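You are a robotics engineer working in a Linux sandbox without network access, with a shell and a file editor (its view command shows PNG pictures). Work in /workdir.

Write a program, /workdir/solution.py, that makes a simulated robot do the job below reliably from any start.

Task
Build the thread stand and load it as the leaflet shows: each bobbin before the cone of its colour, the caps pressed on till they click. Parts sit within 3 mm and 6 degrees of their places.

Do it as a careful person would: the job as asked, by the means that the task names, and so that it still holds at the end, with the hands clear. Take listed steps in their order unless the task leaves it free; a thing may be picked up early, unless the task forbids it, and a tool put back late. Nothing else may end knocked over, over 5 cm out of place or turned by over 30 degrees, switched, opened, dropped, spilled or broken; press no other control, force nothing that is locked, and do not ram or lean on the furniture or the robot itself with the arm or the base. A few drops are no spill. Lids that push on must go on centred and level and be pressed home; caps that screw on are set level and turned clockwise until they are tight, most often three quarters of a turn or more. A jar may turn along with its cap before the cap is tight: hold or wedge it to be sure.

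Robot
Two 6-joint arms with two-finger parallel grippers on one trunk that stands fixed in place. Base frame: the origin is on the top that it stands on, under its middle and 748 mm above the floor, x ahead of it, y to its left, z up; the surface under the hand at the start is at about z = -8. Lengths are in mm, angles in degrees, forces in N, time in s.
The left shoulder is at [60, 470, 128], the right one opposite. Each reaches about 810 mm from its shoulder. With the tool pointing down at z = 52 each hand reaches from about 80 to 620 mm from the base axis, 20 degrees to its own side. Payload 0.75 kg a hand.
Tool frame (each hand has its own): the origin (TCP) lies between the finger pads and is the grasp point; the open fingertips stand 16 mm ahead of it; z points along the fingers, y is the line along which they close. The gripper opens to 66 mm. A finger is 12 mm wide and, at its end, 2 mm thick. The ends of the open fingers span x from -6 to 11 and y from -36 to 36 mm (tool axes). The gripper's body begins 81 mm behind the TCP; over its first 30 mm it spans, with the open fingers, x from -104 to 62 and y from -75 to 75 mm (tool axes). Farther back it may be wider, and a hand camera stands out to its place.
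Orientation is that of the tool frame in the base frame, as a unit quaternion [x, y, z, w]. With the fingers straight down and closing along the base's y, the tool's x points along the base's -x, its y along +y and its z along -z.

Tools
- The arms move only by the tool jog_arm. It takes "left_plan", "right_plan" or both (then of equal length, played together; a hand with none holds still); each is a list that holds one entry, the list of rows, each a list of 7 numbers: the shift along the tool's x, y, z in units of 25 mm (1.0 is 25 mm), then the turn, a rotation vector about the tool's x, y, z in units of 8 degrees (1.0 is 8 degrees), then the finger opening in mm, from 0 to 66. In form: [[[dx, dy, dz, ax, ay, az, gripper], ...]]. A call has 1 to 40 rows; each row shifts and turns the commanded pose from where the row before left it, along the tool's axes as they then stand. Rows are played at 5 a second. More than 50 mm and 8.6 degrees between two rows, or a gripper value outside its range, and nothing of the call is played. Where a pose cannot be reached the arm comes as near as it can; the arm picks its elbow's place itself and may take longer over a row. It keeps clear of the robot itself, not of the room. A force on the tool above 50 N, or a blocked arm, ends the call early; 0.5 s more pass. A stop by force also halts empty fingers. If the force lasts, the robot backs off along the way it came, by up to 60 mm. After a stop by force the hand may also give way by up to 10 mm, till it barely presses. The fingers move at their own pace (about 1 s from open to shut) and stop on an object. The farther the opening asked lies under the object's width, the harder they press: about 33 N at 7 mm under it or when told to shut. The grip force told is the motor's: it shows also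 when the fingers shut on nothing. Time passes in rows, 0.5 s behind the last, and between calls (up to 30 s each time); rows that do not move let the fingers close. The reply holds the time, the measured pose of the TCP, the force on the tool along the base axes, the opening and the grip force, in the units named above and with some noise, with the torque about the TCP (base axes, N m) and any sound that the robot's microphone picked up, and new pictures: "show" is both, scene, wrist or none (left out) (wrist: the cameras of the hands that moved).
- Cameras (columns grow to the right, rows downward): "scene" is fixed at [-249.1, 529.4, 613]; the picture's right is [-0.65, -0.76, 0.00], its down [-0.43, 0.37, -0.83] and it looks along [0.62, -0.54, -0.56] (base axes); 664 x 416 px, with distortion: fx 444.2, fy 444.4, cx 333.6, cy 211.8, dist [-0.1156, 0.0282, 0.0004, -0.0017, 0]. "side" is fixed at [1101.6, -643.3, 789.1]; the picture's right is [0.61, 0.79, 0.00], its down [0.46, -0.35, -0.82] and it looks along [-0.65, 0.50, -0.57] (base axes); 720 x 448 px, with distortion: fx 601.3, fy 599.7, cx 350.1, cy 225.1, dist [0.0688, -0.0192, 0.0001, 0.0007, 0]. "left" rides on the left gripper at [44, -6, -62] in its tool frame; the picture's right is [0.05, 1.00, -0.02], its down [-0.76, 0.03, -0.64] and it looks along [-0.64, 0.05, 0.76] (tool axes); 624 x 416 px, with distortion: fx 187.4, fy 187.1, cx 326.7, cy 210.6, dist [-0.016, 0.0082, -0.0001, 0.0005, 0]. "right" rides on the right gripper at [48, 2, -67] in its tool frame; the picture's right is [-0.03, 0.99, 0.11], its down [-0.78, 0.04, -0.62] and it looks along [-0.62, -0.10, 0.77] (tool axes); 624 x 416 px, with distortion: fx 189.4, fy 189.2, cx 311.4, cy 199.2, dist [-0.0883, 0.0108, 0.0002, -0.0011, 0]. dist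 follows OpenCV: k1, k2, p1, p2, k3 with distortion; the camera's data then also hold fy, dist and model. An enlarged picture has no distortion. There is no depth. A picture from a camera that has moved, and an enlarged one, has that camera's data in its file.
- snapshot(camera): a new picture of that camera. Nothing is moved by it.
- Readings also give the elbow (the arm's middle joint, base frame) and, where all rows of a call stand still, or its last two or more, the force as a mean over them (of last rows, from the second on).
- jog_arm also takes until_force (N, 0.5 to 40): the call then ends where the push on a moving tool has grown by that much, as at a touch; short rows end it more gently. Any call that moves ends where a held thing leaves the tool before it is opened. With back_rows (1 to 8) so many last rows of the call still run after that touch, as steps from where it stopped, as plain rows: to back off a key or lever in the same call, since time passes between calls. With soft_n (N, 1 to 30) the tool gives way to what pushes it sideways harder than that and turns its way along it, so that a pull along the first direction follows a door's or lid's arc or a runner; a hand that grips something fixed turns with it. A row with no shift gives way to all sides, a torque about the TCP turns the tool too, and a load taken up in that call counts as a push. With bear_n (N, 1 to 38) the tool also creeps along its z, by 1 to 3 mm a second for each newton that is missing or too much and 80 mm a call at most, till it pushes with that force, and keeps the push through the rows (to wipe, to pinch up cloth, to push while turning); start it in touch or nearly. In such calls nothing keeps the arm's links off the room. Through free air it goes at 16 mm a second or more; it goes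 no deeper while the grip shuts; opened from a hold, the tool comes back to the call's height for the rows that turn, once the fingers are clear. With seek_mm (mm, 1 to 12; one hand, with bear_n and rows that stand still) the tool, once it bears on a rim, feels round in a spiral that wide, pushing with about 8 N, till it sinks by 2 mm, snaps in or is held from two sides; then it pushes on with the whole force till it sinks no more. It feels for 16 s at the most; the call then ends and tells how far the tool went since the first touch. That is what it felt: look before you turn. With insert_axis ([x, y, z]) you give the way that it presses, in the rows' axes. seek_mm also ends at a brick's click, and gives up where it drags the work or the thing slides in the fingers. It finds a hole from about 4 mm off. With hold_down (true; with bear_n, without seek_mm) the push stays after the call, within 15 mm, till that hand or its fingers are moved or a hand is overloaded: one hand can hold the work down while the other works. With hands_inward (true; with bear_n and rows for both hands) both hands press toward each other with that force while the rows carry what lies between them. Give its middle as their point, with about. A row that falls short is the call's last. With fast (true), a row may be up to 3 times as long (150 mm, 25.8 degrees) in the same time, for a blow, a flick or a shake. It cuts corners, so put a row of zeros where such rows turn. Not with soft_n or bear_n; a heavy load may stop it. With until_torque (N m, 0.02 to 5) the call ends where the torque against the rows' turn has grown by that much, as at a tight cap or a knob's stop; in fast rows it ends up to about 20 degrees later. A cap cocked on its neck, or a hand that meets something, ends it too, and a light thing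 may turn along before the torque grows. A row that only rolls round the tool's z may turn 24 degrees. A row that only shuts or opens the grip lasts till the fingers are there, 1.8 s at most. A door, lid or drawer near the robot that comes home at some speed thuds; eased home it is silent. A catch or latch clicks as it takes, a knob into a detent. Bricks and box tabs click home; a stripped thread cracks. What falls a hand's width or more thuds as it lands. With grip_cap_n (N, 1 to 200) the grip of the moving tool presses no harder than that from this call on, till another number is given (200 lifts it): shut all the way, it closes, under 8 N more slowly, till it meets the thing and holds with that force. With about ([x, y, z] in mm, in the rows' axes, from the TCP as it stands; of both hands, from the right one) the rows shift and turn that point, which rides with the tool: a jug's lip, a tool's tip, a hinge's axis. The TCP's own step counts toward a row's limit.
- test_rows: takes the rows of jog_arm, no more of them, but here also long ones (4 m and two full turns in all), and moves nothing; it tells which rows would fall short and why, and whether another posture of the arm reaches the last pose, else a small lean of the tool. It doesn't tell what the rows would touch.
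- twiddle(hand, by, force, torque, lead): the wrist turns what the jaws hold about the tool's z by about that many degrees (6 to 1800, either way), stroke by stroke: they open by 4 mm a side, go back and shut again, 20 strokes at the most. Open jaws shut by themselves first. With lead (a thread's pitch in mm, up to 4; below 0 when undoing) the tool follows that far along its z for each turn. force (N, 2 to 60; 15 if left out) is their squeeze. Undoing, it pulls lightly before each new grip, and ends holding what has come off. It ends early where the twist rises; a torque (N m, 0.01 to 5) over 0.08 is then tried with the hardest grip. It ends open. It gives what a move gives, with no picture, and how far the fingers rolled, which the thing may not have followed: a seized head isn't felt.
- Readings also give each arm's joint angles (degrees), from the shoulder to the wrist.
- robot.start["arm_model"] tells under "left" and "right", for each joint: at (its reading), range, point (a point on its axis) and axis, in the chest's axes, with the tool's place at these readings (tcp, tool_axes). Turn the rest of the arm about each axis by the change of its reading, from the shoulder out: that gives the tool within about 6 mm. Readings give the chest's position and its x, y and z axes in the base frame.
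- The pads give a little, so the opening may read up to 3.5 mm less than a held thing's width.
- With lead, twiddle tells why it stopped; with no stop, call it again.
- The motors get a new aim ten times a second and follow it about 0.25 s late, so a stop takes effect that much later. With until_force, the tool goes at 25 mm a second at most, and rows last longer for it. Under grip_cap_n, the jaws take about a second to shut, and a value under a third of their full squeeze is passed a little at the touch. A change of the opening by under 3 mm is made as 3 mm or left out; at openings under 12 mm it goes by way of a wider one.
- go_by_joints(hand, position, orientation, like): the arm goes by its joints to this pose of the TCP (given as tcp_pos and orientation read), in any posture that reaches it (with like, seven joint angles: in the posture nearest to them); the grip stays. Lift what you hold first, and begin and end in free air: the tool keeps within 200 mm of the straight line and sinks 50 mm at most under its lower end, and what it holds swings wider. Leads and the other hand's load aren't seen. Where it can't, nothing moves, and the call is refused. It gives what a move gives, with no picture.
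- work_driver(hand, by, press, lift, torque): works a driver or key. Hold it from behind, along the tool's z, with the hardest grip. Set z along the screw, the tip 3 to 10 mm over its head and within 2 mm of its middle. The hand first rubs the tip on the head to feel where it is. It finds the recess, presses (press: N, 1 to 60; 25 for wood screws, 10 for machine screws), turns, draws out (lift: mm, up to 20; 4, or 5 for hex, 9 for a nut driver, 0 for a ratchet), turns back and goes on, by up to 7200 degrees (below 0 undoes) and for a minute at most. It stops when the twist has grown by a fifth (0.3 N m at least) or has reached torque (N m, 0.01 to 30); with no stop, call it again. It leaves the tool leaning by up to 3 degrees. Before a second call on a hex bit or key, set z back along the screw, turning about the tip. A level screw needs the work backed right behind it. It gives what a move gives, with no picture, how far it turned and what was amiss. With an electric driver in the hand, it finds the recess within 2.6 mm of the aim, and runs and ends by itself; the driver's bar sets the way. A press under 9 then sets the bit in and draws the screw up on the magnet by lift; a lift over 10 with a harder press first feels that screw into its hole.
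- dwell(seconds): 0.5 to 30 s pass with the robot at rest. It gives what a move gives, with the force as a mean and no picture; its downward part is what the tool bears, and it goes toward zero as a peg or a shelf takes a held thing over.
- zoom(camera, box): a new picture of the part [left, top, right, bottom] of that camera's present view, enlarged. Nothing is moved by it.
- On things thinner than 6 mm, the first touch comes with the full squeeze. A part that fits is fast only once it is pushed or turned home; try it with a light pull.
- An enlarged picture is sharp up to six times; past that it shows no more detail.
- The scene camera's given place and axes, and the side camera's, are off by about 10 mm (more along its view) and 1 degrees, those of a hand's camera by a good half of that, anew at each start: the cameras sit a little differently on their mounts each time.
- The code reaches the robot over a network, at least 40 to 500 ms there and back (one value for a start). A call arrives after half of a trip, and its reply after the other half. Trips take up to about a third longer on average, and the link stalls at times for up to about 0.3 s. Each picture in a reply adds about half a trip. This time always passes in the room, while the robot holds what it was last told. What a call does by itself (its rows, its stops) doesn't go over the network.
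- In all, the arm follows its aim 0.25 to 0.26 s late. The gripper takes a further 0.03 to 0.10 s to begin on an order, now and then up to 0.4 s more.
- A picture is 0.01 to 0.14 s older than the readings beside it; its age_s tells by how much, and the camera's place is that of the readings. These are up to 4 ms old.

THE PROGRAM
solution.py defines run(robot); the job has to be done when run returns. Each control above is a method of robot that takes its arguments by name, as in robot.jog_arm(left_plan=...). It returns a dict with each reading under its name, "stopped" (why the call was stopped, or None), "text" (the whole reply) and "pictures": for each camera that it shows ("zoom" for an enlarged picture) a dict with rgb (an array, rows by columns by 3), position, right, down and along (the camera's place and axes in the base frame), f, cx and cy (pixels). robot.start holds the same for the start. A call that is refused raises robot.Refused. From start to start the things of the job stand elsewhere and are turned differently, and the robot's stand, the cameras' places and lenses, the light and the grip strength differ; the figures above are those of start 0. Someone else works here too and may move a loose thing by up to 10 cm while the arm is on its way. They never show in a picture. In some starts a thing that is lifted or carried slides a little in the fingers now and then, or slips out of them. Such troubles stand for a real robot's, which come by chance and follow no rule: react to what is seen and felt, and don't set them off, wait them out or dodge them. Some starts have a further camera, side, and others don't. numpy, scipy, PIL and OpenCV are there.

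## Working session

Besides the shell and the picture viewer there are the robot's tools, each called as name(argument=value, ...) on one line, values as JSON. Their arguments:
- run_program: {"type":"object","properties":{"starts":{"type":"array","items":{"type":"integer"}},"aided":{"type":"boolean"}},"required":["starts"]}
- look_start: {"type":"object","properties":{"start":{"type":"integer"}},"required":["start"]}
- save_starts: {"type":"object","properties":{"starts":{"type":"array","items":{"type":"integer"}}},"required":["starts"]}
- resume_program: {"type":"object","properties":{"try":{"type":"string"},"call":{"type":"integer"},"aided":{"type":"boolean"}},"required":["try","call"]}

Start 0 reads:
time: 0.0
left_tcp_pos: [330.2, 121.7, 214.3]
left_orientation: [0.003, 1.0, 0.007, -0.005]
left_contact_force: [-0.3, 0.5, -0.2]
left_wrist_torque: [-0.03, 0.0, 0.01]
left_width: 66.0
left_grasp_force: 0.0
left_joint angles: [52.2, 17.0, 0.0, 69.9, 0.0, 94.2, 51.9]
left_elbow: [149.0, 356.0, 398.0]
right_tcp_pos: [327.2, -129.7, 214.0]
right_orientation: [-0.004, 1.0, -0.007, -0.004]
right_contact_force: [0.4, -0.7, 0.4]
right_wrist_torque: [0.0, -0.02, 0.0]
right_width: 66.0
right_grasp_force: 0.0
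right_joint angles: [51.9, 15.2, 0.0, 72.5, 0.0, 93.2, 51.5]
right_elbow: [144.0, -363.0, 402.1]
chest position: [0.0, 0.1, 127.8]
chest axes: [[1.0, 0.0004, 0.0], [-0.0004, 1.0, 0.0], [0.0, 0.0, 1.0]]
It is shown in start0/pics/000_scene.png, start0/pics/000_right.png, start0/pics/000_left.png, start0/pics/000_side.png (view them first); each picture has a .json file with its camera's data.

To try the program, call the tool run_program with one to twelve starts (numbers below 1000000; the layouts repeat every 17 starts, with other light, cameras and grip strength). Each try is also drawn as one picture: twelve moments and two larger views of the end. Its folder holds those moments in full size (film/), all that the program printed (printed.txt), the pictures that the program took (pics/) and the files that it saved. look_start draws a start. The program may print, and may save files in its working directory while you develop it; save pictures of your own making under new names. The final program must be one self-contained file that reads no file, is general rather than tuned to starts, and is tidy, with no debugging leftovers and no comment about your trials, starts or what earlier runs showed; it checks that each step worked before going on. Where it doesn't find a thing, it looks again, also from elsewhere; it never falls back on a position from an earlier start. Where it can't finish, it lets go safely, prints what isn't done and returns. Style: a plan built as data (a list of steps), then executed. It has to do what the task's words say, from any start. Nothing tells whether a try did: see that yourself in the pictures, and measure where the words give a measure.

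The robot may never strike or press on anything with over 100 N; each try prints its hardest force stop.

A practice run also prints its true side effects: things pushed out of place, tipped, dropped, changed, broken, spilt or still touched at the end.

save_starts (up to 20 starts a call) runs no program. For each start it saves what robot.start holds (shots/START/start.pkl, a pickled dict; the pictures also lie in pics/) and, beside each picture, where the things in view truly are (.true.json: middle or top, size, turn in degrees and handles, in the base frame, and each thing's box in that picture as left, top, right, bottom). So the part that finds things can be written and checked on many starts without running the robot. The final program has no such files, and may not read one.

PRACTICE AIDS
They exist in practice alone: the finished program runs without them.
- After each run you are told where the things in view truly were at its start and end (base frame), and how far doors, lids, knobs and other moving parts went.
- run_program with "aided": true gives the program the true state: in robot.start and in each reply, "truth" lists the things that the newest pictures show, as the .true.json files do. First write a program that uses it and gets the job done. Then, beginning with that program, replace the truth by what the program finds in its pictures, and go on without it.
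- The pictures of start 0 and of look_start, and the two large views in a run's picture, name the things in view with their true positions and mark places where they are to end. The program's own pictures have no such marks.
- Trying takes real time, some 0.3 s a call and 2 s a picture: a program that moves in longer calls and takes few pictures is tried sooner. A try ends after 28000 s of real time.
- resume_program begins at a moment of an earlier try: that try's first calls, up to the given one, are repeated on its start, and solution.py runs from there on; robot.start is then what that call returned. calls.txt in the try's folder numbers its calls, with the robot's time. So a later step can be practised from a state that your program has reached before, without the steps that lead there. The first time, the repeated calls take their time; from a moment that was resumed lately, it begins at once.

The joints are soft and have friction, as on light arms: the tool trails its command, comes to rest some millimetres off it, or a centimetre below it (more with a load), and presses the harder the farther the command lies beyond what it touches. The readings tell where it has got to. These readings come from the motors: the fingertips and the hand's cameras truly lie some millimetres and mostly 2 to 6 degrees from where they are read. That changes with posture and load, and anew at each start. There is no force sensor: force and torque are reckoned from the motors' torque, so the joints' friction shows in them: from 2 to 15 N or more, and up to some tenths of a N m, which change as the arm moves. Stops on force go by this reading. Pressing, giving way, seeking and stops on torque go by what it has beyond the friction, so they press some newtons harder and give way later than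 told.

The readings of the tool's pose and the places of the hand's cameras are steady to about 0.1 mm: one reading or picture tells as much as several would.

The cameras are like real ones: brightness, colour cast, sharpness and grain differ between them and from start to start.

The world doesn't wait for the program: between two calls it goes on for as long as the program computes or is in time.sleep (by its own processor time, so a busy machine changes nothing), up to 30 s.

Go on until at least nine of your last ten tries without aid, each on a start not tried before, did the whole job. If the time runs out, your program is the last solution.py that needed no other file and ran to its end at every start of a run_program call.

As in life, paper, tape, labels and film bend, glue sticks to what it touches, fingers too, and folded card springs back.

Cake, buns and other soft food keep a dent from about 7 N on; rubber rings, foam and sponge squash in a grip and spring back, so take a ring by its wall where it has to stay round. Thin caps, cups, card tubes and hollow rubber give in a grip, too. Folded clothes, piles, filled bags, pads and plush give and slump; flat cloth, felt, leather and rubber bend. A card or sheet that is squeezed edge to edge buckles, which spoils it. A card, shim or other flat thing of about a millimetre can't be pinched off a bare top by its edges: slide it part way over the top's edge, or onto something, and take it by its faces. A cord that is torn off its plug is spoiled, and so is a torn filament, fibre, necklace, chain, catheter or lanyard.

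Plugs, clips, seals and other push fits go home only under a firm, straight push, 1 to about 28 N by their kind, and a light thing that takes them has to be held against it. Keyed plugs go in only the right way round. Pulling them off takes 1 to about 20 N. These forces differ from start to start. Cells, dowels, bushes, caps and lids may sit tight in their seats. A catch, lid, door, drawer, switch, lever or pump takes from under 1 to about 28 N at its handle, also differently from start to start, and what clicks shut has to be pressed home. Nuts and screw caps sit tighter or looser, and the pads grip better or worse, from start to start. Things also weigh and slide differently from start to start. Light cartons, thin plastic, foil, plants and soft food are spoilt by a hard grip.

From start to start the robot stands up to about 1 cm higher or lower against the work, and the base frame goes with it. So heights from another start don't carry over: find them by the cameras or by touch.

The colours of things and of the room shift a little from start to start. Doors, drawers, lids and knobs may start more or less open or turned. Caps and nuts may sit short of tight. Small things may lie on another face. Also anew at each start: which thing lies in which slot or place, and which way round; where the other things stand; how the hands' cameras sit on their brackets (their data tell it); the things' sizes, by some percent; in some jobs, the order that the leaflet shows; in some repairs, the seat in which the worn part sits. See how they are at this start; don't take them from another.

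```bash
cd /workdir && ls -laR . | head -50 && cat start0/pics/*.json; nproc; free -g; python3 -c "import cv2, scipy, numpy; print(cv2.__version__, scipy.__version__, numpy.__version__)"; python3 --version
```

```text
.:
total 16
drwxr-xr-x  4 agent agent 4096 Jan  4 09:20 .
drwxr-xr-x 22 root  root  4096 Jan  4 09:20 ..
drwxr-xr-x  2 agent agent 4096 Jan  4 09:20 pics
drwxr-xr-x  3 agent agent 4096 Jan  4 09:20 start0

./pics:
total 8
drwxr-xr-x 2 agent agent 4096 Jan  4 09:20 .
drwxr-xr-x 4 agent agent 4096 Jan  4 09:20 ..

./start0:
total 12
drwxr-xr-x 3 agent agent 4096 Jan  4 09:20 .
drwxr-xr-x 4 agent agent 4096 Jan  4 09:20 ..
drwxr-xr-x 2 agent agent 4096 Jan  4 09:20 pics

./start0/pics:
total 1668
drwxr-xr-x 2 agent agent   4096 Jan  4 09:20 .
drwxr-xr-x 3 agent agent   4096 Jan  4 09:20 ..
-rw-r--r-- 1 agent agent    272 Jan  1  1970 000_left.json
-rw-r--r-- 1 agent agent 369154 Jan  1  1970 000_left.png
-rw-r--r-- 1 agent agent    275 Jan  1  1970 000_right.json
-rw-r--r-- 1 agent agent 356293 Jan  1  1970 000_right.png
-rw-r--r-- 1 agent agent    276 Jan  1  1970 000_scene.json
-rw-r--r-- 1 agent agent 455553 Jan  1  1970 000_scene.png
-rw-r--r-- 1 agent agent    274 Jan  1  1970 000_side.json
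-rw-r--r-- 1 agent agent 493671 Jan  1  1970 000_side.png
{"position": [287.2, 114.3, 276.1], "right": [-0.0455, 0.9984, 0.0315], "down": [0.7715, 0.015, 0.6361], "along": [0.6346, 0.0533, -0.7709], "f": 187.4, "cx": 326.7, "cy": 210.6, "fy": 187.1, "dist": [-0.016, 0.0082, -0.0001, 0.0005, 0], "model": "radial", "age_s": 0.032}{"position": [280.4, -127.2, 281.7], "right": [0.0243, 0.9923, -0.1211], "down": [0.7858, 0.0559, 0.6159], "along": [0.618, -0.1103, -0.7784], "f": 189.4, "cx": 311.4, "cy": 199.2, "fy": 189.2, "dist": [-0.0883, 0.0108, 0.0002, -0.0011, 0], "model": "radial", "age_s": 0.047}{"position": [-249.1, 529.4, 613.0], "right": [-0.6545, -0.7561, 0.0], "down": [-0.4257, 0.3686, -0.8264], "along": [0.6248, -0.5409, -0.5631], "f": 444.2, "cx": 333.6, "cy": 211.8, "fy": 444.4, "dist": [-0.1156, 0.0282, 0.0004, -0.0017, 0], "model": "radial", "age_s": 0.105}{"position": [1101.6, -643.3, 789.1], "right": [0.6078, 0.7941, 0.0], "down": [0.4553, -0.3485, -0.8193], "along": [-0.6506, 0.4979, -0.5734], "f": 601.3, "cx": 350.1, "cy": 225.1, "fy": 599.7, "dist": [0.0688, -0.0192, 0.0001, 0.0007, 0], "model": "radial", "age_s": 0.106}2
               total        used        free      shared  buff/cache   available
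Mem:               3           0           3           0           0           3
Swap:              0           0           0
4.12.0 1.16.1 2.3.5
Python 3.13.15
```

View /workdir/start0/pics/000_scene.png

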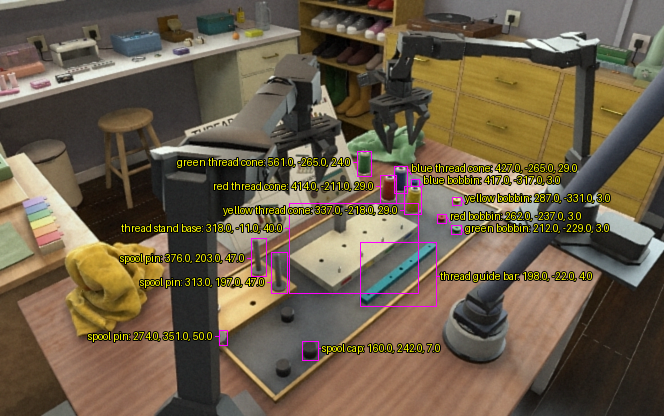

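View /workdir/start0/pics/000_right.png

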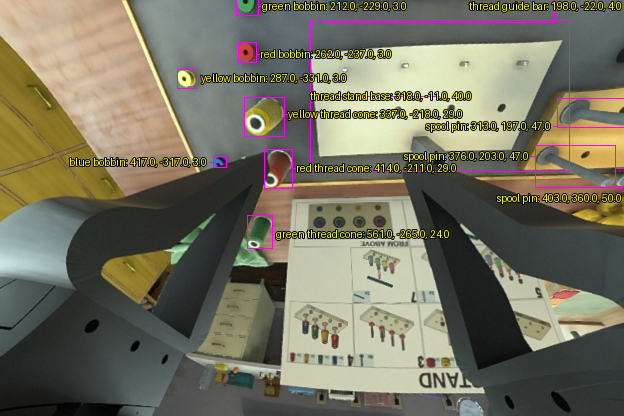

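View /workdir/start0/pics/000_left.png

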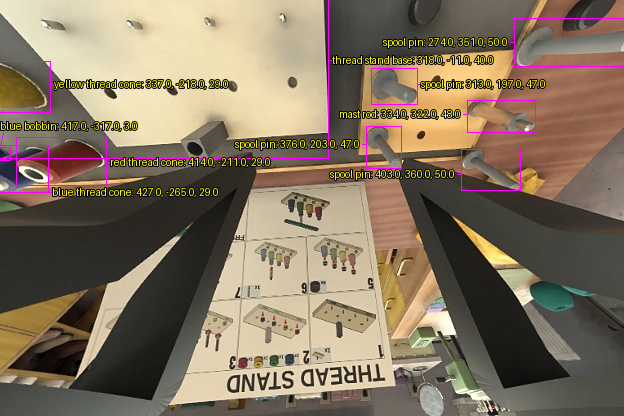

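View /workdir/start0/pics/000_side.png

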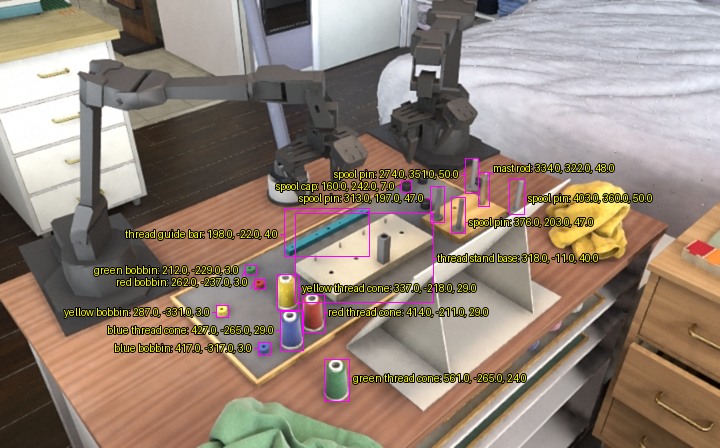

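save_starts(starts=[0,1,2,3,4,5,6,7,8,9,10,11,12,13,14,15,16])

```text
shots/0: start.pkl, pics/000_scene.true.json, pics/000_right.true.json, pics/000_left.true.json, pics/000_side.true.json
shots/1: start.pkl, pics/000_scene.true.json, pics/000_right.true.json, pics/000_left.true.json, pics/000_side.true.json
shots/2: start.pkl, pics/000_scene.true.json, pics/000_right.true.json, pics/000_left.true.json, pics/000_side.true.json
shots/3: start.pkl, pics/000_scene.true.json, pics/000_right.true.json, pics/000_left.true.json, pics/000_side.true.json
shots/4: start.pkl, pics/000_scene.true.json, pics/000_right.true.json, pics/000_left.true.json, pics/000_side.true.json
shots/5: start.pkl, pics/000_scene.true.json, pics/000_right.true.json, pics/000_left.true.json, pics/000_side.true.json
shots/6: start.pkl, pics/000_scene.true.json, pics/000_right.true.json, pics/000_left.true.json, pics/000_side.true.json
shots/7: start.pkl, pics/000_scene.true.json, pics/000_right.true.json, pics/000_left.true.json, pics/000_side.true.json
shots/8: start.pkl, pics/000_scene.true.json, pics/000_right.true.json, pics/000_left.true.json, pics/000_side.true.json
shots/9: start.pkl, pics/000_scene.true.json, pics/000_right.true.json, pics/000_left.true.json, pics/000_side.true.json
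shots/10: start.pkl, pics/000_scene.true.json, pics/000_right.true.json, pics/000_left.true.json, pics/000_side.true.json
shots/11: start.pkl, pics/000_scene.true.json, pics/000_right.true.json, pics/000_left.true.json, pics/000_side.true.json
shots/12: start.pkl, pics/000_scene.true.json, pics/000_right.true.json, pics/000_left.true.json, pics/000_side.true.json
shots/13: start.pkl, pics/000_scene.true.json, pics/000_right.true.json, pics/000_left.true.json, pics/000_side.true.json
shots/14: start.pkl, pics/000_scene.true.json, pics/000_right.true.json, pics/000_left.true.json, pics/000_side.true.json
shots/15: start.pkl, pics/000_scene.true.json, pics/000_right.true.json, pics/000_left.true.json, pics/000_side.true.json
shots/16: start.pkl, pics/000_scene.true.json, pics/000_right.true.json, pics/000_left.true.json, pics/000_side.true.json
```

look_start(start=1)

```text
time: 0.0
left_tcp_pos: [325.4, 135.5, 220.8]
left_orientation: [0.003, 1.0, 0.007, -0.005]
left_contact_force: [0.9, 0.5, -0.5]
left_wrist_torque: [0.0, -0.02, 0.01]
left_width: 66.0
left_grasp_force: 0.1
left_joint angles: [51.6, 14.1, 0.0, 72.8, 0.0, 94.1, 51.3]
left_elbow: [140.9, 367.0, 404.2]
right_tcp_pos: [320.3, -147.3, 271.4]
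right_orientation: [-0.002, 1.0, -0.006, -0.004]
right_contact_force: [0.1, 0.9, 0.0]
right_wrist_torque: [0.03, -0.01, -0.01]
right_width: 66.0
right_grasp_force: 0.2
right_joint angles: [51.1, 12.8, 0.0, 64.9, 0.0, 103.2, 50.9]
right_elbow: [137.9, -373.0, 407.0]
chest position: [0.1, 0.0, 128.1]
chest axes: [[1.0, -0.0003, 0.0], [0.0003, 1.0, 0.0], [0.0, 0.0, 1.0]]
pictures: runs/002_start1/pics/000_scene.png, runs/002_start1/pics/000_right.png, runs/002_start1/pics/000_left.png, runs/002_start1/pics/000_side.png
```

```bash
cd /workdir && ls shots/0 shots/0/pics; cat shots/0/pics/000_side.true.json; echo; cat shots/0/pics/000_scene.true.json; python3 -c "
import pickle
d=pickle.load(open('shots/0/start.pkl','rb'))
for k,v in d.items():
    if k=='pictures':
        for c,p in v.items(): print(c,{a:(b if a!='rgb' else b.shape) for a,b in p.items()})
    else: print(k,repr(v))
"
```

```text
shots/0:
pics
start.pkl

shots/0/pics:
000_left.json
000_left.png
000_left.true.json
000_right.json
000_right.png
000_right.true.json
000_scene.json
000_scene.png
000_scene.true.json
000_side.json
000_side.png
000_side.true.json
{"time_s": 0.0, "things": [{"name": "thread stand base", "centre": [318.0, -11.0, 40.0], "size": [280.0, 128.0, 85.0], "yaw": -85.0, "tilt": 0, "foot_top_z": [-3.0, 82.0], "box": [295, 213, 433, 302]}, {"name": "spool pin", "centre": [274.0, 351.0, 50.0], "size": [31.0, 31.0, 95.0], "yaw": -146.0, "tilt": 0, "foot_top_z": [2.0, 97.0], "box": [465, 158, 478, 193]}, {"name": "red thread cone", "centre": [414.0, -211.0, 29.0], "size": [41.0, 39.0, 64.0], "yaw": -85.0, "tilt": 0, "foot_top_z": [-3.0, 61.0], "box": [302, 294, 324, 332]}, {"name": "red bobbin", "centre": [262.0, -237.0, 3.0], "size": [20.0, 20.0, 11.0], "yaw": -89.0, "tilt": 0, "foot_top_z": [-3.0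, 9.0], "box": [254, 279, 265, 289]}, {"name": "spool pin", "centre": [403.0, 360.0, 50.0], "size": [31.0, 31.0, 95.0], "yaw": -78.0, "tilt": 0, "foot_top_z": [2.0, 97.0], "box": [509, 179, 524, 214]}, {"name": "yellow thread cone", "centre": [337.0, -218.0, 29.0], "size": [41.0, 39.0, 64.0], "yaw": -85.0, "tilt": 0, "foot_top_z": [-3.0, 61.0], "box": [277, 274, 298, 310]}, {"name": "yellow bobbin", "centre": [287.0, -331.0, 3.0], "size": [20.0, 20.0, 11.0], "yaw": -159.0, "tilt": 0, "foot_top_z": [-3.0, 9.0], "box": [216, 305, 228, 317]}, {"name": "spool pin", "centre": [313.0, 197.0, 47.0], "size": [31.0, 31.0, 95.0], "yaw": 168.0, "tilt": 0, "foot_top_z": [-1.0, 94.0], "box": [430, 186, 444, 222]}, {"name": "green thread cone", "centre": [561.0, -265.0, 24.0], "size": [41.0, 39.0, 64.0], "yaw": -138.0, "tilt": 0, "foot_top_z": [-8.0, 55.0], "box": [324, 359, 349, 401]}, {"name": "green bobbin", "centre": [212.0, -229.0, 3.0], "size": [20.0, 20.0, 11.0], "yaw": -146.0, "tilt": 0, "foot_top_z": [-3.0, 9.0], "box": [245, 265, 256, 275]}, {"name": "spool pin", "centre": [376.0, 203.0, 47.0], "size": [31.0, 31.0, 95.0], "yaw": -118.0, "tilt": 0, "foot_top_z": [-1.0, 94.0], "box": [451, 197, 465, 233]}, {"name": "blue thread cone", "centre": [427.0, -265.0, 29.0], "size": [41.0, 39.0, 64.0], "yaw": -179.0, "tilt": 0, "foot_top_z": [-3.0, 61.0], "box": [280, 311, 303, 350]}, {"name": "blue bobbin", "centre": [417.0, -317.0, 3.0], "size": [20.0, 20.0, 11.0], "yaw": 43.0, "tilt": 0, "foot_top_z": [-3.0, 9.0], "box": [258, 342, 270, 355]}, {"name": "mast rod", "centre": [334.0, 322.0, 48.0], "size": [17.0, 17.0, 99.0], "yaw": -160.0, "tilt": 0, "foot_top_z": [-2.0, 97.0], "box": [478, 172, 489, 206]}, {"name": "thread guide bar", "centre": [198.0, -22.0, 4.0], "size": [232.0, 17.0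, 14.0], "yaw": -85.0, "tilt": 0, "foot_top_z": [-3.0, 11.0], "box": [284, 208, 369, 256]}, {"name": "spool cap", "centre": [160.0, 242.0, 7.0], "size": [25.0, 25.0, 18.0], "yaw": 16.0, "tilt": 0, "foot_top_z": [-3.0, 16.0], "box": [401, 180, 411, 192]}]}
{"time_s": 0.0, "things": [{"name": "thread stand base", "centre": [318.0, -11.0, 40.0], "size": [280.0, 128.0, 85.0], "yaw": -85.0, "tilt": 0, "foot_top_z": [-3.0, 82.0], "box": [289, 203, 418, 293]}, {"name": "spool pin", "centre": [274.0, 351.0, 50.0], "size": [31.0, 31.0, 95.0], "yaw": -146.0, "tilt": 0, "foot_top_z": [2.0, 97.0], "box": [219, 330, 227, 345]}, {"name": "red thread cone", "centre": [414.0, -211.0, 29.0], "size": [41.0, 39.0, 64.0], "yaw": -85.0, "tilt": 0, "foot_top_z": [-3.0, 61.0], "box": [380, 175, 396, 203]}, {"name": "red bobbin", "centre": [262.0, -237.0, 3.0], "size": [20.0, 20.0, 11.0], "yaw": -89.0, "tilt": 0, "foot_top_z": [-3.0, 9.0], "box": [437, 214, 446, 223]}, {"name": "spool pin", "centre": [403.0, 360.0, 50.0], "size": [31.0, 31.0, 95.0], "yaw": -78.0, "tilt": 0, "foot_top_z": [2.0, 97.0]}, {"name": "yellow thread cone", "centre": [337.0, -218.0, 29.0], "size": [41.0, 39.0, 64.0], "yaw": -85.0, "tilt": 0, "foot_top_z": [-3.0, 61.0], "box": [404, 186, 421, 214]}, {"name": "yellow bobbin", "centre": [287.0, -331.0, 3.0], "size": [20.0, 20.0, 11.0], "yaw": -159.0, "tilt": 0, "foot_top_z": [-3.0, 9.0], "box": [452, 197, 461, 205]}, {"name": "spool pin", "centre": [313.0, 197.0, 47.0], "size": [31.0, 31.0, 95.0], "yaw": 168.0, "tilt": 0, "foot_top_z": [-1.0, 94.0], "box": [271, 252, 287, 293]}, {"name": "green thread cone", "centre": [561.0, -265.0, 24.0], "size": [41.0, 39.0, 64.0], "yaw": -138.0, "tilt": 0, "foot_top_z": [-8.0, 55.0], "box": [357, 151, 371, 176]}, {"name": "green bobbin",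 "centre": [212.0, -229.0, 3.0], "size": [20.0, 20.0, 11.0], "yaw": -146.0, "tilt": 0, "foot_top_z": [-3.0, 9.0], "box": [451, 225, 461, 234]}, {"name": "spool pin", "centre": [376.0, 203.0, 47.0], "size": [31.0, 31.0, 95.0], "yaw": -118.0, "tilt": 0, "foot_top_z": [-1.0, 94.0], "box": [251, 238, 266, 276]}, {"name": "blue thread cone", "centre": [427.0, -265.0, 29.0], "size": [41.0, 39.0, 64.0], "yaw": -179.0, "tilt": 0, "foot_top_z": [-3.0, 61.0], "box": [394, 166, 407, 193]}, {"name": "blue bobbin", "centre": [417.0, -317.0, 3.0], "size": [20.0, 20.0, 11.0], "yaw": 43.0, "tilt": 0, "foot_top_z": [-3.0, 9.0], "box": [411, 179, 419, 186]}, {"name": "mast rod", "centre": [334.0, 322.0, 48.0], "size": [17.0, 17.0, 99.0], "yaw": -160.0, "tilt": 0, "foot_top_z": [-2.0, 97.0]}, {"name": "thread guide bar", "centre": [198.0, -22.0, 4.0], "size": [232.0, 17.0, 14.0], "yaw": -85.0, "tilt": 0, "foot_top_z": [-3.0, 11.0], "box": [360, 242, 436, 306]}, {"name": "spool cap", "centre": [160.0, 242.0, 7.0], "size": [25.0, 25.0, 18.0], "yaw": 16.0, "tilt": 0, "foot_top_z": [-3.0, 16.0], "box": [302, 341, 318, 360]}]}stopped None
text 'time: 0.0\nleft_tcp_pos: [330.2, 121.7, 214.3]\nleft_orientation: [0.003, 1.0, 0.007, -0.005]\nleft_contact_force: [-0.3, 0.5, -0.2]\nleft_wrist_torque: [-0.03, 0.0, 0.01]\nleft_width: 66.0\nleft_grasp_force: 0.0\nleft_joint angles: [52.2, 17.0, 0.0, 69.9, 0.0, 94.2, 51.9]\nleft_elbow: [149.0, 356.0, 398.0]\nright_tcp_pos: [327.2, -129.7, 214.0]\nright_orientation: [-0.004, 1.0, -0.007, -0.004]\nright_contact_force: [0.4, -0.7, 0.4]\nright_wrist_torque: [0.0, -0.02, 0.0]\nright_width: 66.0\nright_grasp_force: 0.0\nright_joint angles: [51.9, 15.2, 0.0, 72.5, 0.0, 93.2, 51.5]\nright_elbow: [144.0, -363.0, 402.1]\nchest position: [0.0, 0.1, 127.8]\nchest axes: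 [[1.0, 0.0004, 0.0], [-0.0004, 1.0, 0.0], [0.0, 0.0, 1.0]]'
time 0.0
left_tcp_pos [330.2, 121.7, 214.3]
left_orientation [0.003, 1.0, 0.007, -0.005]
left_contact_force [-0.3, 0.5, -0.2]
left_wrist_torque [-0.03, 0.0, 0.01]
left_width 66.0
left_grasp_force 0.0
left_joint angles [52.2, 17.0, 0.0, 69.9, 0.0, 94.2, 51.9]
left_elbow [149.0, 356.0, 398.0]
right_tcp_pos [327.2, -129.7, 214.0]
right_orientation [-0.004, 1.0, -0.007, -0.004]
right_contact_force [0.4, -0.7, 0.4]
right_wrist_torque [0.0, -0.02, 0.0]
right_width 66.0
right_grasp_force 0.0
right_joint angles [51.9, 15.2, 0.0, 72.5, 0.0, 93.2, 51.5]
right_elbow [144.0, -363.0, 402.1]
chest position [0.0, 0.1, 127.8]
chest axes [[1.0, 0.0004, 0.0], [-0.0004, 1.0, 0.0], [0.0, 0.0, 1.0]]
scene {'position': array([-249.1,  529.4,  613. ]), 'right': array([-0.6545, -0.7561,  0.    ]), 'down': array([-0.4257,  0.3686, -0.8264]), 'along': array([ 0.6248, -0.5409, -0.5631]), 'f': 444.2, 'cx': 333.6, 'cy': 211.8, 'fy': 444.4, 'dist': array([-0.1156,  0.0282,  0.0004, -0.0017,  0.    ]), 'model': 'radial', 'age_s': 0.105, 'rgb': (416, 664, 3)}
right {'position': array([ 280.4, -127.2,  281.7]), 'right': array([ 0.0243,  0.9923, -0.1211]), 'down': array([0.7858, 0.0559, 0.6159]), 'along': array([ 0.618 , -0.1103, -0.7784]), 'f': 189.4, 'cx': 311.4, 'cy': 199.2, 'fy': 189.2, 'dist': array([-0.0883,  0.0108,  0.0002, -0.0011,  0.    ]), 'model': 'radial', 'age_s': 0.047, 'rgb': (416, 624, 3)}
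left {'position': array([287.2, 114.3, 276.1]), 'right': array([-0.0455,  0.9984,  0.0315]), 'down': array([0.7715, 0.015 , 0.6361]), 'along': array([ 0.6346,  0.0533, -0.7709]), 'f': 187.4, 'cx': 326.7, 'cy': 210.6, 'fy': 187.1, 'dist': array([-0.016 ,  0.0082, -0.0001,  0.0005,  0.    ]), 'model': 'radial', 'age_s': 0.032, 'rgb': (416, 624, 3)}
side {'position': array([1101.6, -643.3,  789.1]), 'right': array([0.6078, 0.7941, 0.    ]), 'down': array([ 0.4553, -0.3485, -0.8193]), 'along': array([-0.6506,  0.4979, -0.5734]), 'f': 601.3, 'cx': 350.1, 'cy': 225.1, 'fy': 599.7, 'dist': array([ 0.0688, -0.0192,  0.0001,  0.0007,  0.    ]), 'model': 'radial', 'age_s': 0.106, 'rgb': (448, 720, 3)}
arm_model {'left': {'at': [52.22, 17.0, 0.01, 69.85, 0.01, 94.16, 51.9], 'range': [[-175.0, 175.0], [-104.0, 70.0], [0.0, 0.0], [2.0, 178.0], [-175.0, 175.0], [-105.0, 126.0], [-175.0, 175.0]], 'point': [[60.0, 470.0, -48.0], [60.0, 470.0, 0.0], [60.0, 470.0, 0.0], [148.6, 355.6, 269.5], [271.0, 197.8, 280.5], [332.1, 118.9, 286.0], [331.0, 120.4, 181.2]], 'axis': [[0.0, 0.0, -1.0], [0.7904, 0.6126, 0.0], [0.0, 0.0, 0.0], [0.7904, 0.6126, 0.0], [-0.6117, 0.7892, -0.0549], [0.7904, 0.6126, -0.0001], [0.0109, -0.0139, 0.9998]], 'slides': [False, False, False, False, False, False, False], 'tcp': [330.0, 121.7, 86.3], 'tool_axes': [[-0.9999, 0.0048, 0.0102], [0.0049, 0.9999, 0.0139], [-0.0101, 0.0139, -0.9999]]}, 'right': {'at': [51.87, 15.21, 0.0, 72.51, -0.03, 93.23, 51.48], 'range': [[-175.0, 175.0], [-104.0, 70.0], [0.0, 0.0], [2.0, 178.0], [-175.0, 175.0], [-105.0, 126.0], [-175.0, 175.0]], 'point': [[60.0, -470.0, -48.0], [60.0, -470.0, 0.0], [60.0, -470.0, 0.0], [144.1, -362.9, 273.9], [267.4, -205.7, 281.9], [329.1, -127.1, 285.9], [328.1, -128.5, 181.1]], 'axis': [[0.0, 0.0, 1.0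], [-0.7867, 0.6174, 0.0], [0.0, 0.0, 0.0], [-0.7867, 0.6174, 0.0], [0.6169, 0.786, 0.0398], [-0.7866, 0.6174, -0.0006], [-0.0098, -0.0134, -0.9999]], 'slides': [False, False, False, False, False, False, False], 'tcp': [327.3, -129.8, 86.1], 'tool_axes': [[-0.9999, -0.0061, 0.0091], [-0.0062, 0.9999, -0.0133], [-0.009, -0.0134, -0.9999]]}}
```

View /workdir/runs/002_start1/pics/000_scene.png

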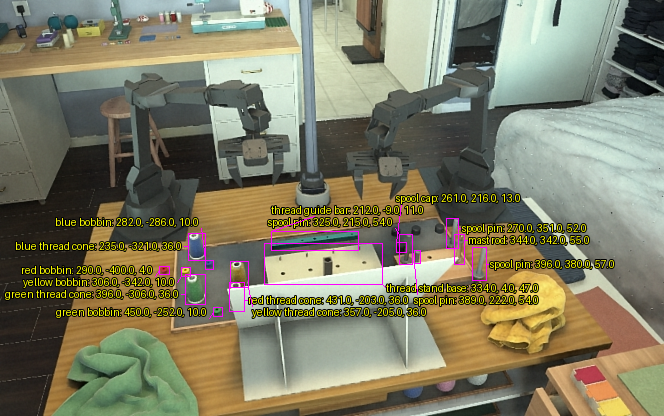

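View /workdir/runs/002_start1/pics/000_side.png

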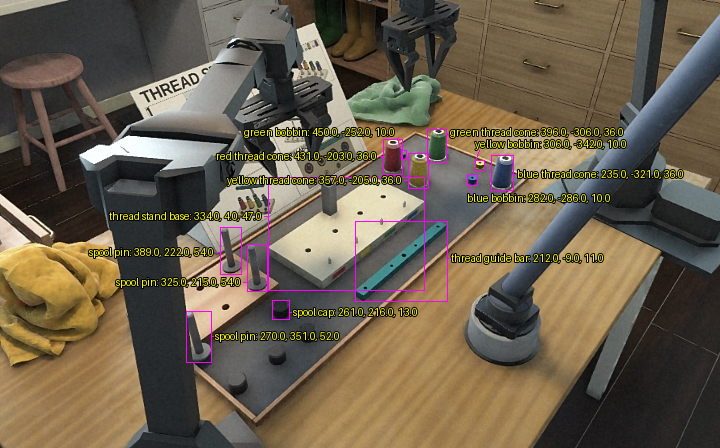

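```bash
cd /workdir && mkdir -p dev view && cat > dev/survey.py <<'EOF'
import json,glob,pickle,numpy as np,cv2,sys
for s in range(17):
    things={}
    for f in glob.glob(f'shots/{s}/pics/*.true.json'):
        for t in json.load(open(f))['things']:
            things[(t['name'],tuple(t['centre']))]=t
    d=pickle.load(open(f'shots/{s}/start.pkl','rb'))
    print('START',s,list(d['pictures']),d['left_tcp_pos'],d['right_tcp_pos'],d['pictures']['scene']['position'])
    if s in (0,2,3,4,5):
      for k in sorted(things):
        t=things[k]; print('   ',t['name'],t['centre'],t['size'],t['yaw'],t['tilt'],t['foot_top_z'],{a:b for a,b in t.items() if a not in('name','centre','size','yaw','tilt','foot_top_z','box')})
EOF
python3 dev/survey.py
python3 - <<'EOF'
import pickle,cv2,numpy as np
ims=[]
for s in range(17):
    d=pickle.load(open(f'/workdir/shots/{s}/start.pkl','rb'))
    im=cv2.resize(d['pictures']['scene']['rgb'],(498,312)).copy()
    cv2.putText(im,str(s),(5,25),0,1,(255,255,0),2)
    ims.append(im)
ims+= [ims[0]*0]*3
M=np.vstack([np.hstack(ims[i*4:i*4+4]) for i in range(5)])
cv2.imwrite('/workdir/view/scenes.png',M[...,::-1])
EOF
```

```text
START 0 ['scene', 'right', 'left', 'side'] [330.2, 121.7, 214.3] [327.2, -129.7, 214.0] [-249.1  529.4  613. ]
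    blue bobbin [417.0, -317.0, 3.0] [20.0, 20.0, 11.0] 43.0 0 [-3.0, 9.0] {}
    blue thread cone [427.0, -265.0, 29.0] [41.0, 39.0, 64.0] -179.0 0 [-3.0, 61.0] {}
    green bobbin [212.0, -229.0, 3.0] [20.0, 20.0, 11.0] -146.0 0 [-3.0, 9.0] {}
    green thread cone [561.0, -265.0, 24.0] [41.0, 39.0, 64.0] -138.0 0 [-8.0, 55.0] {}
    mast rod [334.0, 322.0, 48.0] [17.0, 17.0, 99.0] -160.0 0 [-2.0, 97.0] {}
    red bobbin [262.0, -237.0, 3.0] [20.0, 20.0, 11.0] -89.0 0 [-3.0, 9.0] {}
    red thread cone [414.0, -211.0, 29.0] [41.0, 39.0, 64.0] -85.0 0 [-3.0, 61.0] {}
    spool cap [160.0, 242.0, 7.0] [25.0, 25.0, 18.0] 16.0 0 [-3.0, 16.0] {}
    spool pin [274.0, 351.0, 50.0] [31.0, 31.0, 95.0] -146.0 0 [2.0, 97.0] {}
    spool pin [313.0, 197.0, 47.0] [31.0, 31.0, 95.0] 168.0 0 [-1.0, 94.0] {}
    spool pin [376.0, 203.0, 47.0] [31.0, 31.0, 95.0] -118.0 0 [-1.0, 94.0] {}
    spool pin [403.0, 360.0, 50.0] [31.0, 31.0, 95.0] -78.0 0 [2.0, 97.0] {}
    thread guide bar [198.0, -22.0, 4.0] [232.0, 17.0, 14.0] -85.0 0 [-3.0, 11.0] {}
    thread stand base [318.0, -11.0, 40.0] [280.0, 128.0, 85.0] -85.0 0 [-3.0, 82.0] {}
    yellow bobbin [287.0, -331.0, 3.0] [20.0, 20.0, 11.0] -159.0 0 [-3.0, 9.0] {}
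    yellow thread cone [337.0, -218.0, 29.0] [41.0, 39.0, 64.0] -85.0 0 [-3.0, 61.0] {}
START 1 ['scene', 'right', 'left', 'side'] [325.4, 135.5, 220.8] [320.3, -147.3, 271.4] [1282.4  -66.3  867.8]
START 2 ['scene', 'right', 'left', 'side'] [310.0, 169.1, 289.3] [318.4, -151.0, 218.0] [1044.3  -86.3  689.9]
    blue bobbin [283.0, -327.0, 6.0] [19.0, 19.0, 11.0] 7.0 0 [1.0, 11.0] {}
    blue thread cone [569.0, -255.0, 26.0] [39.0, 37.0, 61.0] 41.0 0 [-5.0, 56.0] {}
    green bobbin [276.0, -203.0, 6.0] [19.0, 19.0, 11.0] -80.0 0 [1.0, 11.0] {}
    green thread cone [440.0, -299.0, 31.0] [39.0, 37.0, 61.0] 120.0 0 [1.0, 62.0] {}
    mast rod [407.0, 327.0, 49.0] [17.0, 17.0, 95.0] 127.0 0 [2.0, 96.0] {}
    red bobbin [246.0, -309.0, 6.0] [19.0, 19.0, 11.0] 58.0 0 [1.0, 11.0] {}
    red thread cone [442.0, -190.0, 31.0] [39.0, 37.0, 61.0] -89.0 0 [1.0, 62.0] {}
    spool cap [309.0, 324.0, 9.0] [24.0, 24.0, 18.0] -4.0 0 [1.0, 18.0] {}
    spool pin [360.0, 392.0, 41.0] [30.0, 30.0, 91.0] 114.0 0 [-5.0, 86.0] {}
    spool pin [378.0, 209.0, 48.0] [30.0, 30.0, 91.0] -46.0 0 [2.0, 93.0] {}
    spool pin [438.0, 209.0, 48.0] [30.0, 30.0, 91.0] -126.0 0 [2.0, 93.0] {}
    spool pin [476.0, 377.0, 41.0] [30.0, 30.0, 91.0] -175.0 0 [-5.0, 86.0] {}
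    thread guide bar [250.0, 8.0, 7.0] [223.0, 17.0, 13.0] -89.0 0 [1.0, 14.0] {}
    thread stand base [367.0, 9.0, 41.0] [269.0, 123.0, 82.0] -89.0 0 [1.0, 82.0] {}
    yellow bobbin [362.0, -260.0, 6.0] [19.0, 19.0, 11.0] 171.0 0 [1.0, 11.0] {}
    yellow thread cone [368.0, -191.0, 31.0] [39.0, 37.0, 61.0] -89.0 0 [1.0, 62.0] {}
START 3 ['scene', 'right', 'left', 'side'] [315.0, 158.1, 221.7] [320.0, -146.1, 221.7] [1043.4  -72.8  712.1]
    blue bobbin [488.0, -389.0, 4.0] [20.0, 20.0, 11.0] -8.0 0 [-2.0, 9.0] {}
    blue thread cone [421.0, -333.0, 36.0] [40.0, 38.0, 63.0] -109.0 0 [4.0, 67.0] {}
    green bobbin [559.0, -266.0, 4.0] [20.0, 20.0, 11.0] 33.0 0 [-2.0, 9.0] {}
    green thread cone [320.0, -247.0, 36.0] [40.0, 38.0, 63.0] 49.0 0 [4.0, 67.0] {}
    mast rod [412.0, 323.0, 54.0] [17.0, 17.0, 97.0] -173.0 0 [5.0, 102.0] {}
    red bobbin [363.0, -338.0, 10.0] [20.0, 20.0, 11.0] -173.0 0 [4.0, 15.0] {}
    red thread cone [452.0, -207.0, 36.0] [40.0, 38.0, 63.0] -89.0 0 [4.0, 67.0] {}
    spool cap [264.0, 321.0, 13.0] [25.0, 25.0, 18.0] 161.0 0 [4.0, 22.0] {}
    spool pin [217.0, 334.0, 51.0] [31.0, 31.0, 93.0] 123.0 0 [4.0, 97.0] {}
    spool pin [383.0, 201.0, 53.0] [31.0, 31.0, 93.0] 17.0 0 [6.0, 99.0] {}
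    spool pin [445.0, 202.0, 53.0] [31.0, 31.0, 93.0] 179.0 0 [6.0, 99.0] {}
    spool pin [527.0, 276.0, 9.0] [31.0, 31.0, 93.0] 86.0 97 [-14.0, 33.0] {}
    thread guide bar [253.0, -6.0, 11.0] [229.0, 17.0, 13.0] -89.0 0 [4.0, 17.0] {}
    thread stand base [373.0, -4.0, 46.0] [276.0, 126.0, 84.0] -89.0 0 [4.0, 88.0] {}
    yellow bobbin [313.0, -394.0, 4.0] [20.0, 20.0, 11.0] 163.0 0 [-2.0, 9.0] {}
    yellow thread cone [375.0, -209.0, 36.0] [40.0, 38.0, 63.0] -89.0 0 [4.0, 67.0] {}
START 4 ['scene', 'right', 'left', 'side'] [275.6, 85.2, 277.0] [303.4, -180.5, 247.4] [778.8 -22.1 919.1]
    blue bobbin [301.0, -346.0, 4.0] [20.0, 20.0, 12.0] 178.0 0 [-1.0, 10.0] {}
    blue thread cone [277.0, -281.0, 31.0] [41.0, 39.0, 65.0] 5.0 0 [-1.0, 64.0] {}
    green bobbin [353.0, -375.0, 4.0] [20.0, 20.0, 12.0] 143.0 0 [-1.0, 10.0] {}
    green thread cone [361.0, -334.0, 31.0] [41.0, 39.0, 65.0] 36.0 0 [-1.0, 64.0] {}
    mast rod [343.0, 317.0, 50.0] [18.0, 18.0, 100.0] 171.0 0 [0.0, 100.0] {}
    red bobbin [202.0, -312.0, 4.0] [20.0, 20.0, 12.0] 90.0 0 [-1.0, 10.0] {}
    red thread cone [383.0, -246.0, 31.0] [41.0, 39.0, 65.0] -76.0 0 [-1.0, 64.0] {}
    spool cap [214.0, 386.0, 2.0] [26.0, 26.0, 19.0] 63.0 0 [-7.0, 12.0] {}
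    spool pin [256.0, 301.0, 47.0] [31.0, 31.0, 96.0] 123.0 0 [-1.0, 95.0] {}
    spool pin [314.0, 191.0, 49.0] [31.0, 31.0, 96.0] -47.0 0 [1.0, 97.0] {}
    spool pin [320.0, 445.0, 4.0] [31.0, 31.0, 96.0] 176.0 97 [-23.0, 31.0] {}
    spool pin [378.0, 193.0, 49.0] [31.0, 31.0, 96.0] -154.0 0 [1.0, 97.0] {}
    thread guide bar [183.0, -24.0, 6.0] [236.0, 18.0, 14.0] -88.0 0 [-1.0, 12.0] {}
    thread stand base [306.0, -21.0, 42.0] [285.0, 130.0, 87.0] -88.0 0 [-1.0, 85.0] {}
    yellow bobbin [196.0, -188.0, 4.0] [20.0, 20.0, 12.0] 20.0 0 [-1.0, 10.0] {}
    yellow thread cone [311.0, -232.0, 31.0] [41.0, 39.0, 65.0] -88.0 0 [-1.0, 64.0] {}
START 5 ['scene', 'right', 'left', 'side'] [330.8, 120.7, 216.5] [322.8, -141.9, 217.2] [1006.9 -158.6  678.3]
    blue bobbin [321.0, -348.0, 5.0] [20.0, 20.0, 11.0] -31.0 0 [0.0, 11.0] {}
    blue thread cone [345.0, -245.0, 31.0] [40.0, 38.0, 63.0] -44.0 0 [0.0, 62.0] {}
    green bobbin [220.0, -254.0, 5.0] [20.0, 20.0, 11.0] 21.0 0 [0.0, 11.0] {}
    green thread cone [531.0, -259.0, 25.0] [40.0, 38.0, 63.0] 76.0 0 [-6.0, 57.0] {}
    mast rod [375.0, 309.0, 49.0] [17.0, 17.0, 97.0] -69.0 0 [1.0, 97.0] {}
    red bobbin [263.0, -234.0, 5.0] [20.0, 20.0, 11.0] -29.0 0 [0.0, 11.0] {}
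    red thread cone [418.0, -219.0, 31.0] [40.0, 38.0, 63.0] -89.0 0 [0.0, 62.0] {}
    spool cap [208.0, 313.0, 9.0] [25.0, 25.0, 18.0] -113.0 0 [0.0, 18.0] {}
    spool pin [346.0, 188.0, 48.0] [30.0, 30.0, 93.0] 136.0 0 [2.0, 95.0] {}
    spool pin [408.0, 189.0, 48.0] [30.0, 30.0, 93.0] -160.0 0 [2.0, 95.0] {}
    spool pin [435.0, 374.0, 41.0] [30.0, 30.0, 93.0] 121.0 0 [-6.0, 87.0] {}
    spool pin [449.0, 282.0, 51.0] [30.0, 30.0, 93.0] -58.0 0 [4.0, 97.0] {}
    thread guide bar [219.0, -20.0, 6.0] [228.0, 17.0, 13.0] -89.0 0 [0.0, 13.0] {}
    thread stand base [338.0, -17.0, 41.0] [275.0, 125.0, 83.0] -89.0 0 [0.0, 83.0] {}
    yellow bobbin [240.0, -350.0, 5.0] [20.0, 20.0, 11.0] -166.0 0 [0.0, 11.0] {}
    yellow thread cone [416.0, -300.0, 31.0] [40.0, 38.0, 63.0] 124.0 0 [0.0, 62.0] {}
START 6 ['scene', 'right', 'left', 'side'] [321.3, 144.7, 244.9] [326.1, -133.4, 220.8] [1035.3   65.9  655.2]
START 7 ['scene', 'right', 'left', 'side'] [313.4, 162.5, 238.5] [317.6, -152.3, 215.2] [1071.6 -398.   929.7]
START 8 ['scene', 'right', 'left', 'side'] [342.0, 82.6, 222.1] [265.3, -112.5, 278.2] [ -44.2  -57.7 1047.8]
START 9 ['scene', 'right', 'left', 'side'] [336.7, 103.2, 214.2] [265.0, -113.5, 271.4] [798.7 400.1 712.1]
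START 10 ['scene', 'right', 'left', 'side'] [322.1, 143.4, 236.8] [307.0, -173.2, 235.8] [-166.2 -660.8 1139.1]
START 11 ['scene', 'right', 'left', 'side'] [325.9, 133.8, 255.0] [323.9, -140.1, 265.7] [-274.7 -507.9  598.5]
START 12 ['scene', 'right', 'left', 'side'] [328.7, 125.8, 217.6] [327.1, -130.8, 242.4] [ 942.  -181.9  726.5]
START 13 ['scene', 'right', 'left', 'side'] [342.1, 84.5, 249.3] [316.3, -154.7, 219.5] [844.4  17.5 893.3]
START 14 ['scene', 'right', 'left', 'side'] [277.1, 78.5, 273.5] [320.5, -144.8, 217.1] [ 859.2 -200.7  868.9]
START 15 ['scene', 'right', 'left', 'side'] [327.4, 259.6, 271.3] [347.6, -59.7, 221.1] [913.4  -5.4 829.5]
START 16 ['scene', 'right', 'left', 'side'] [323.0, 141.5, 214.8] [309.9, -168.9, 281.4] [-267.5  488.8  638.6]
```

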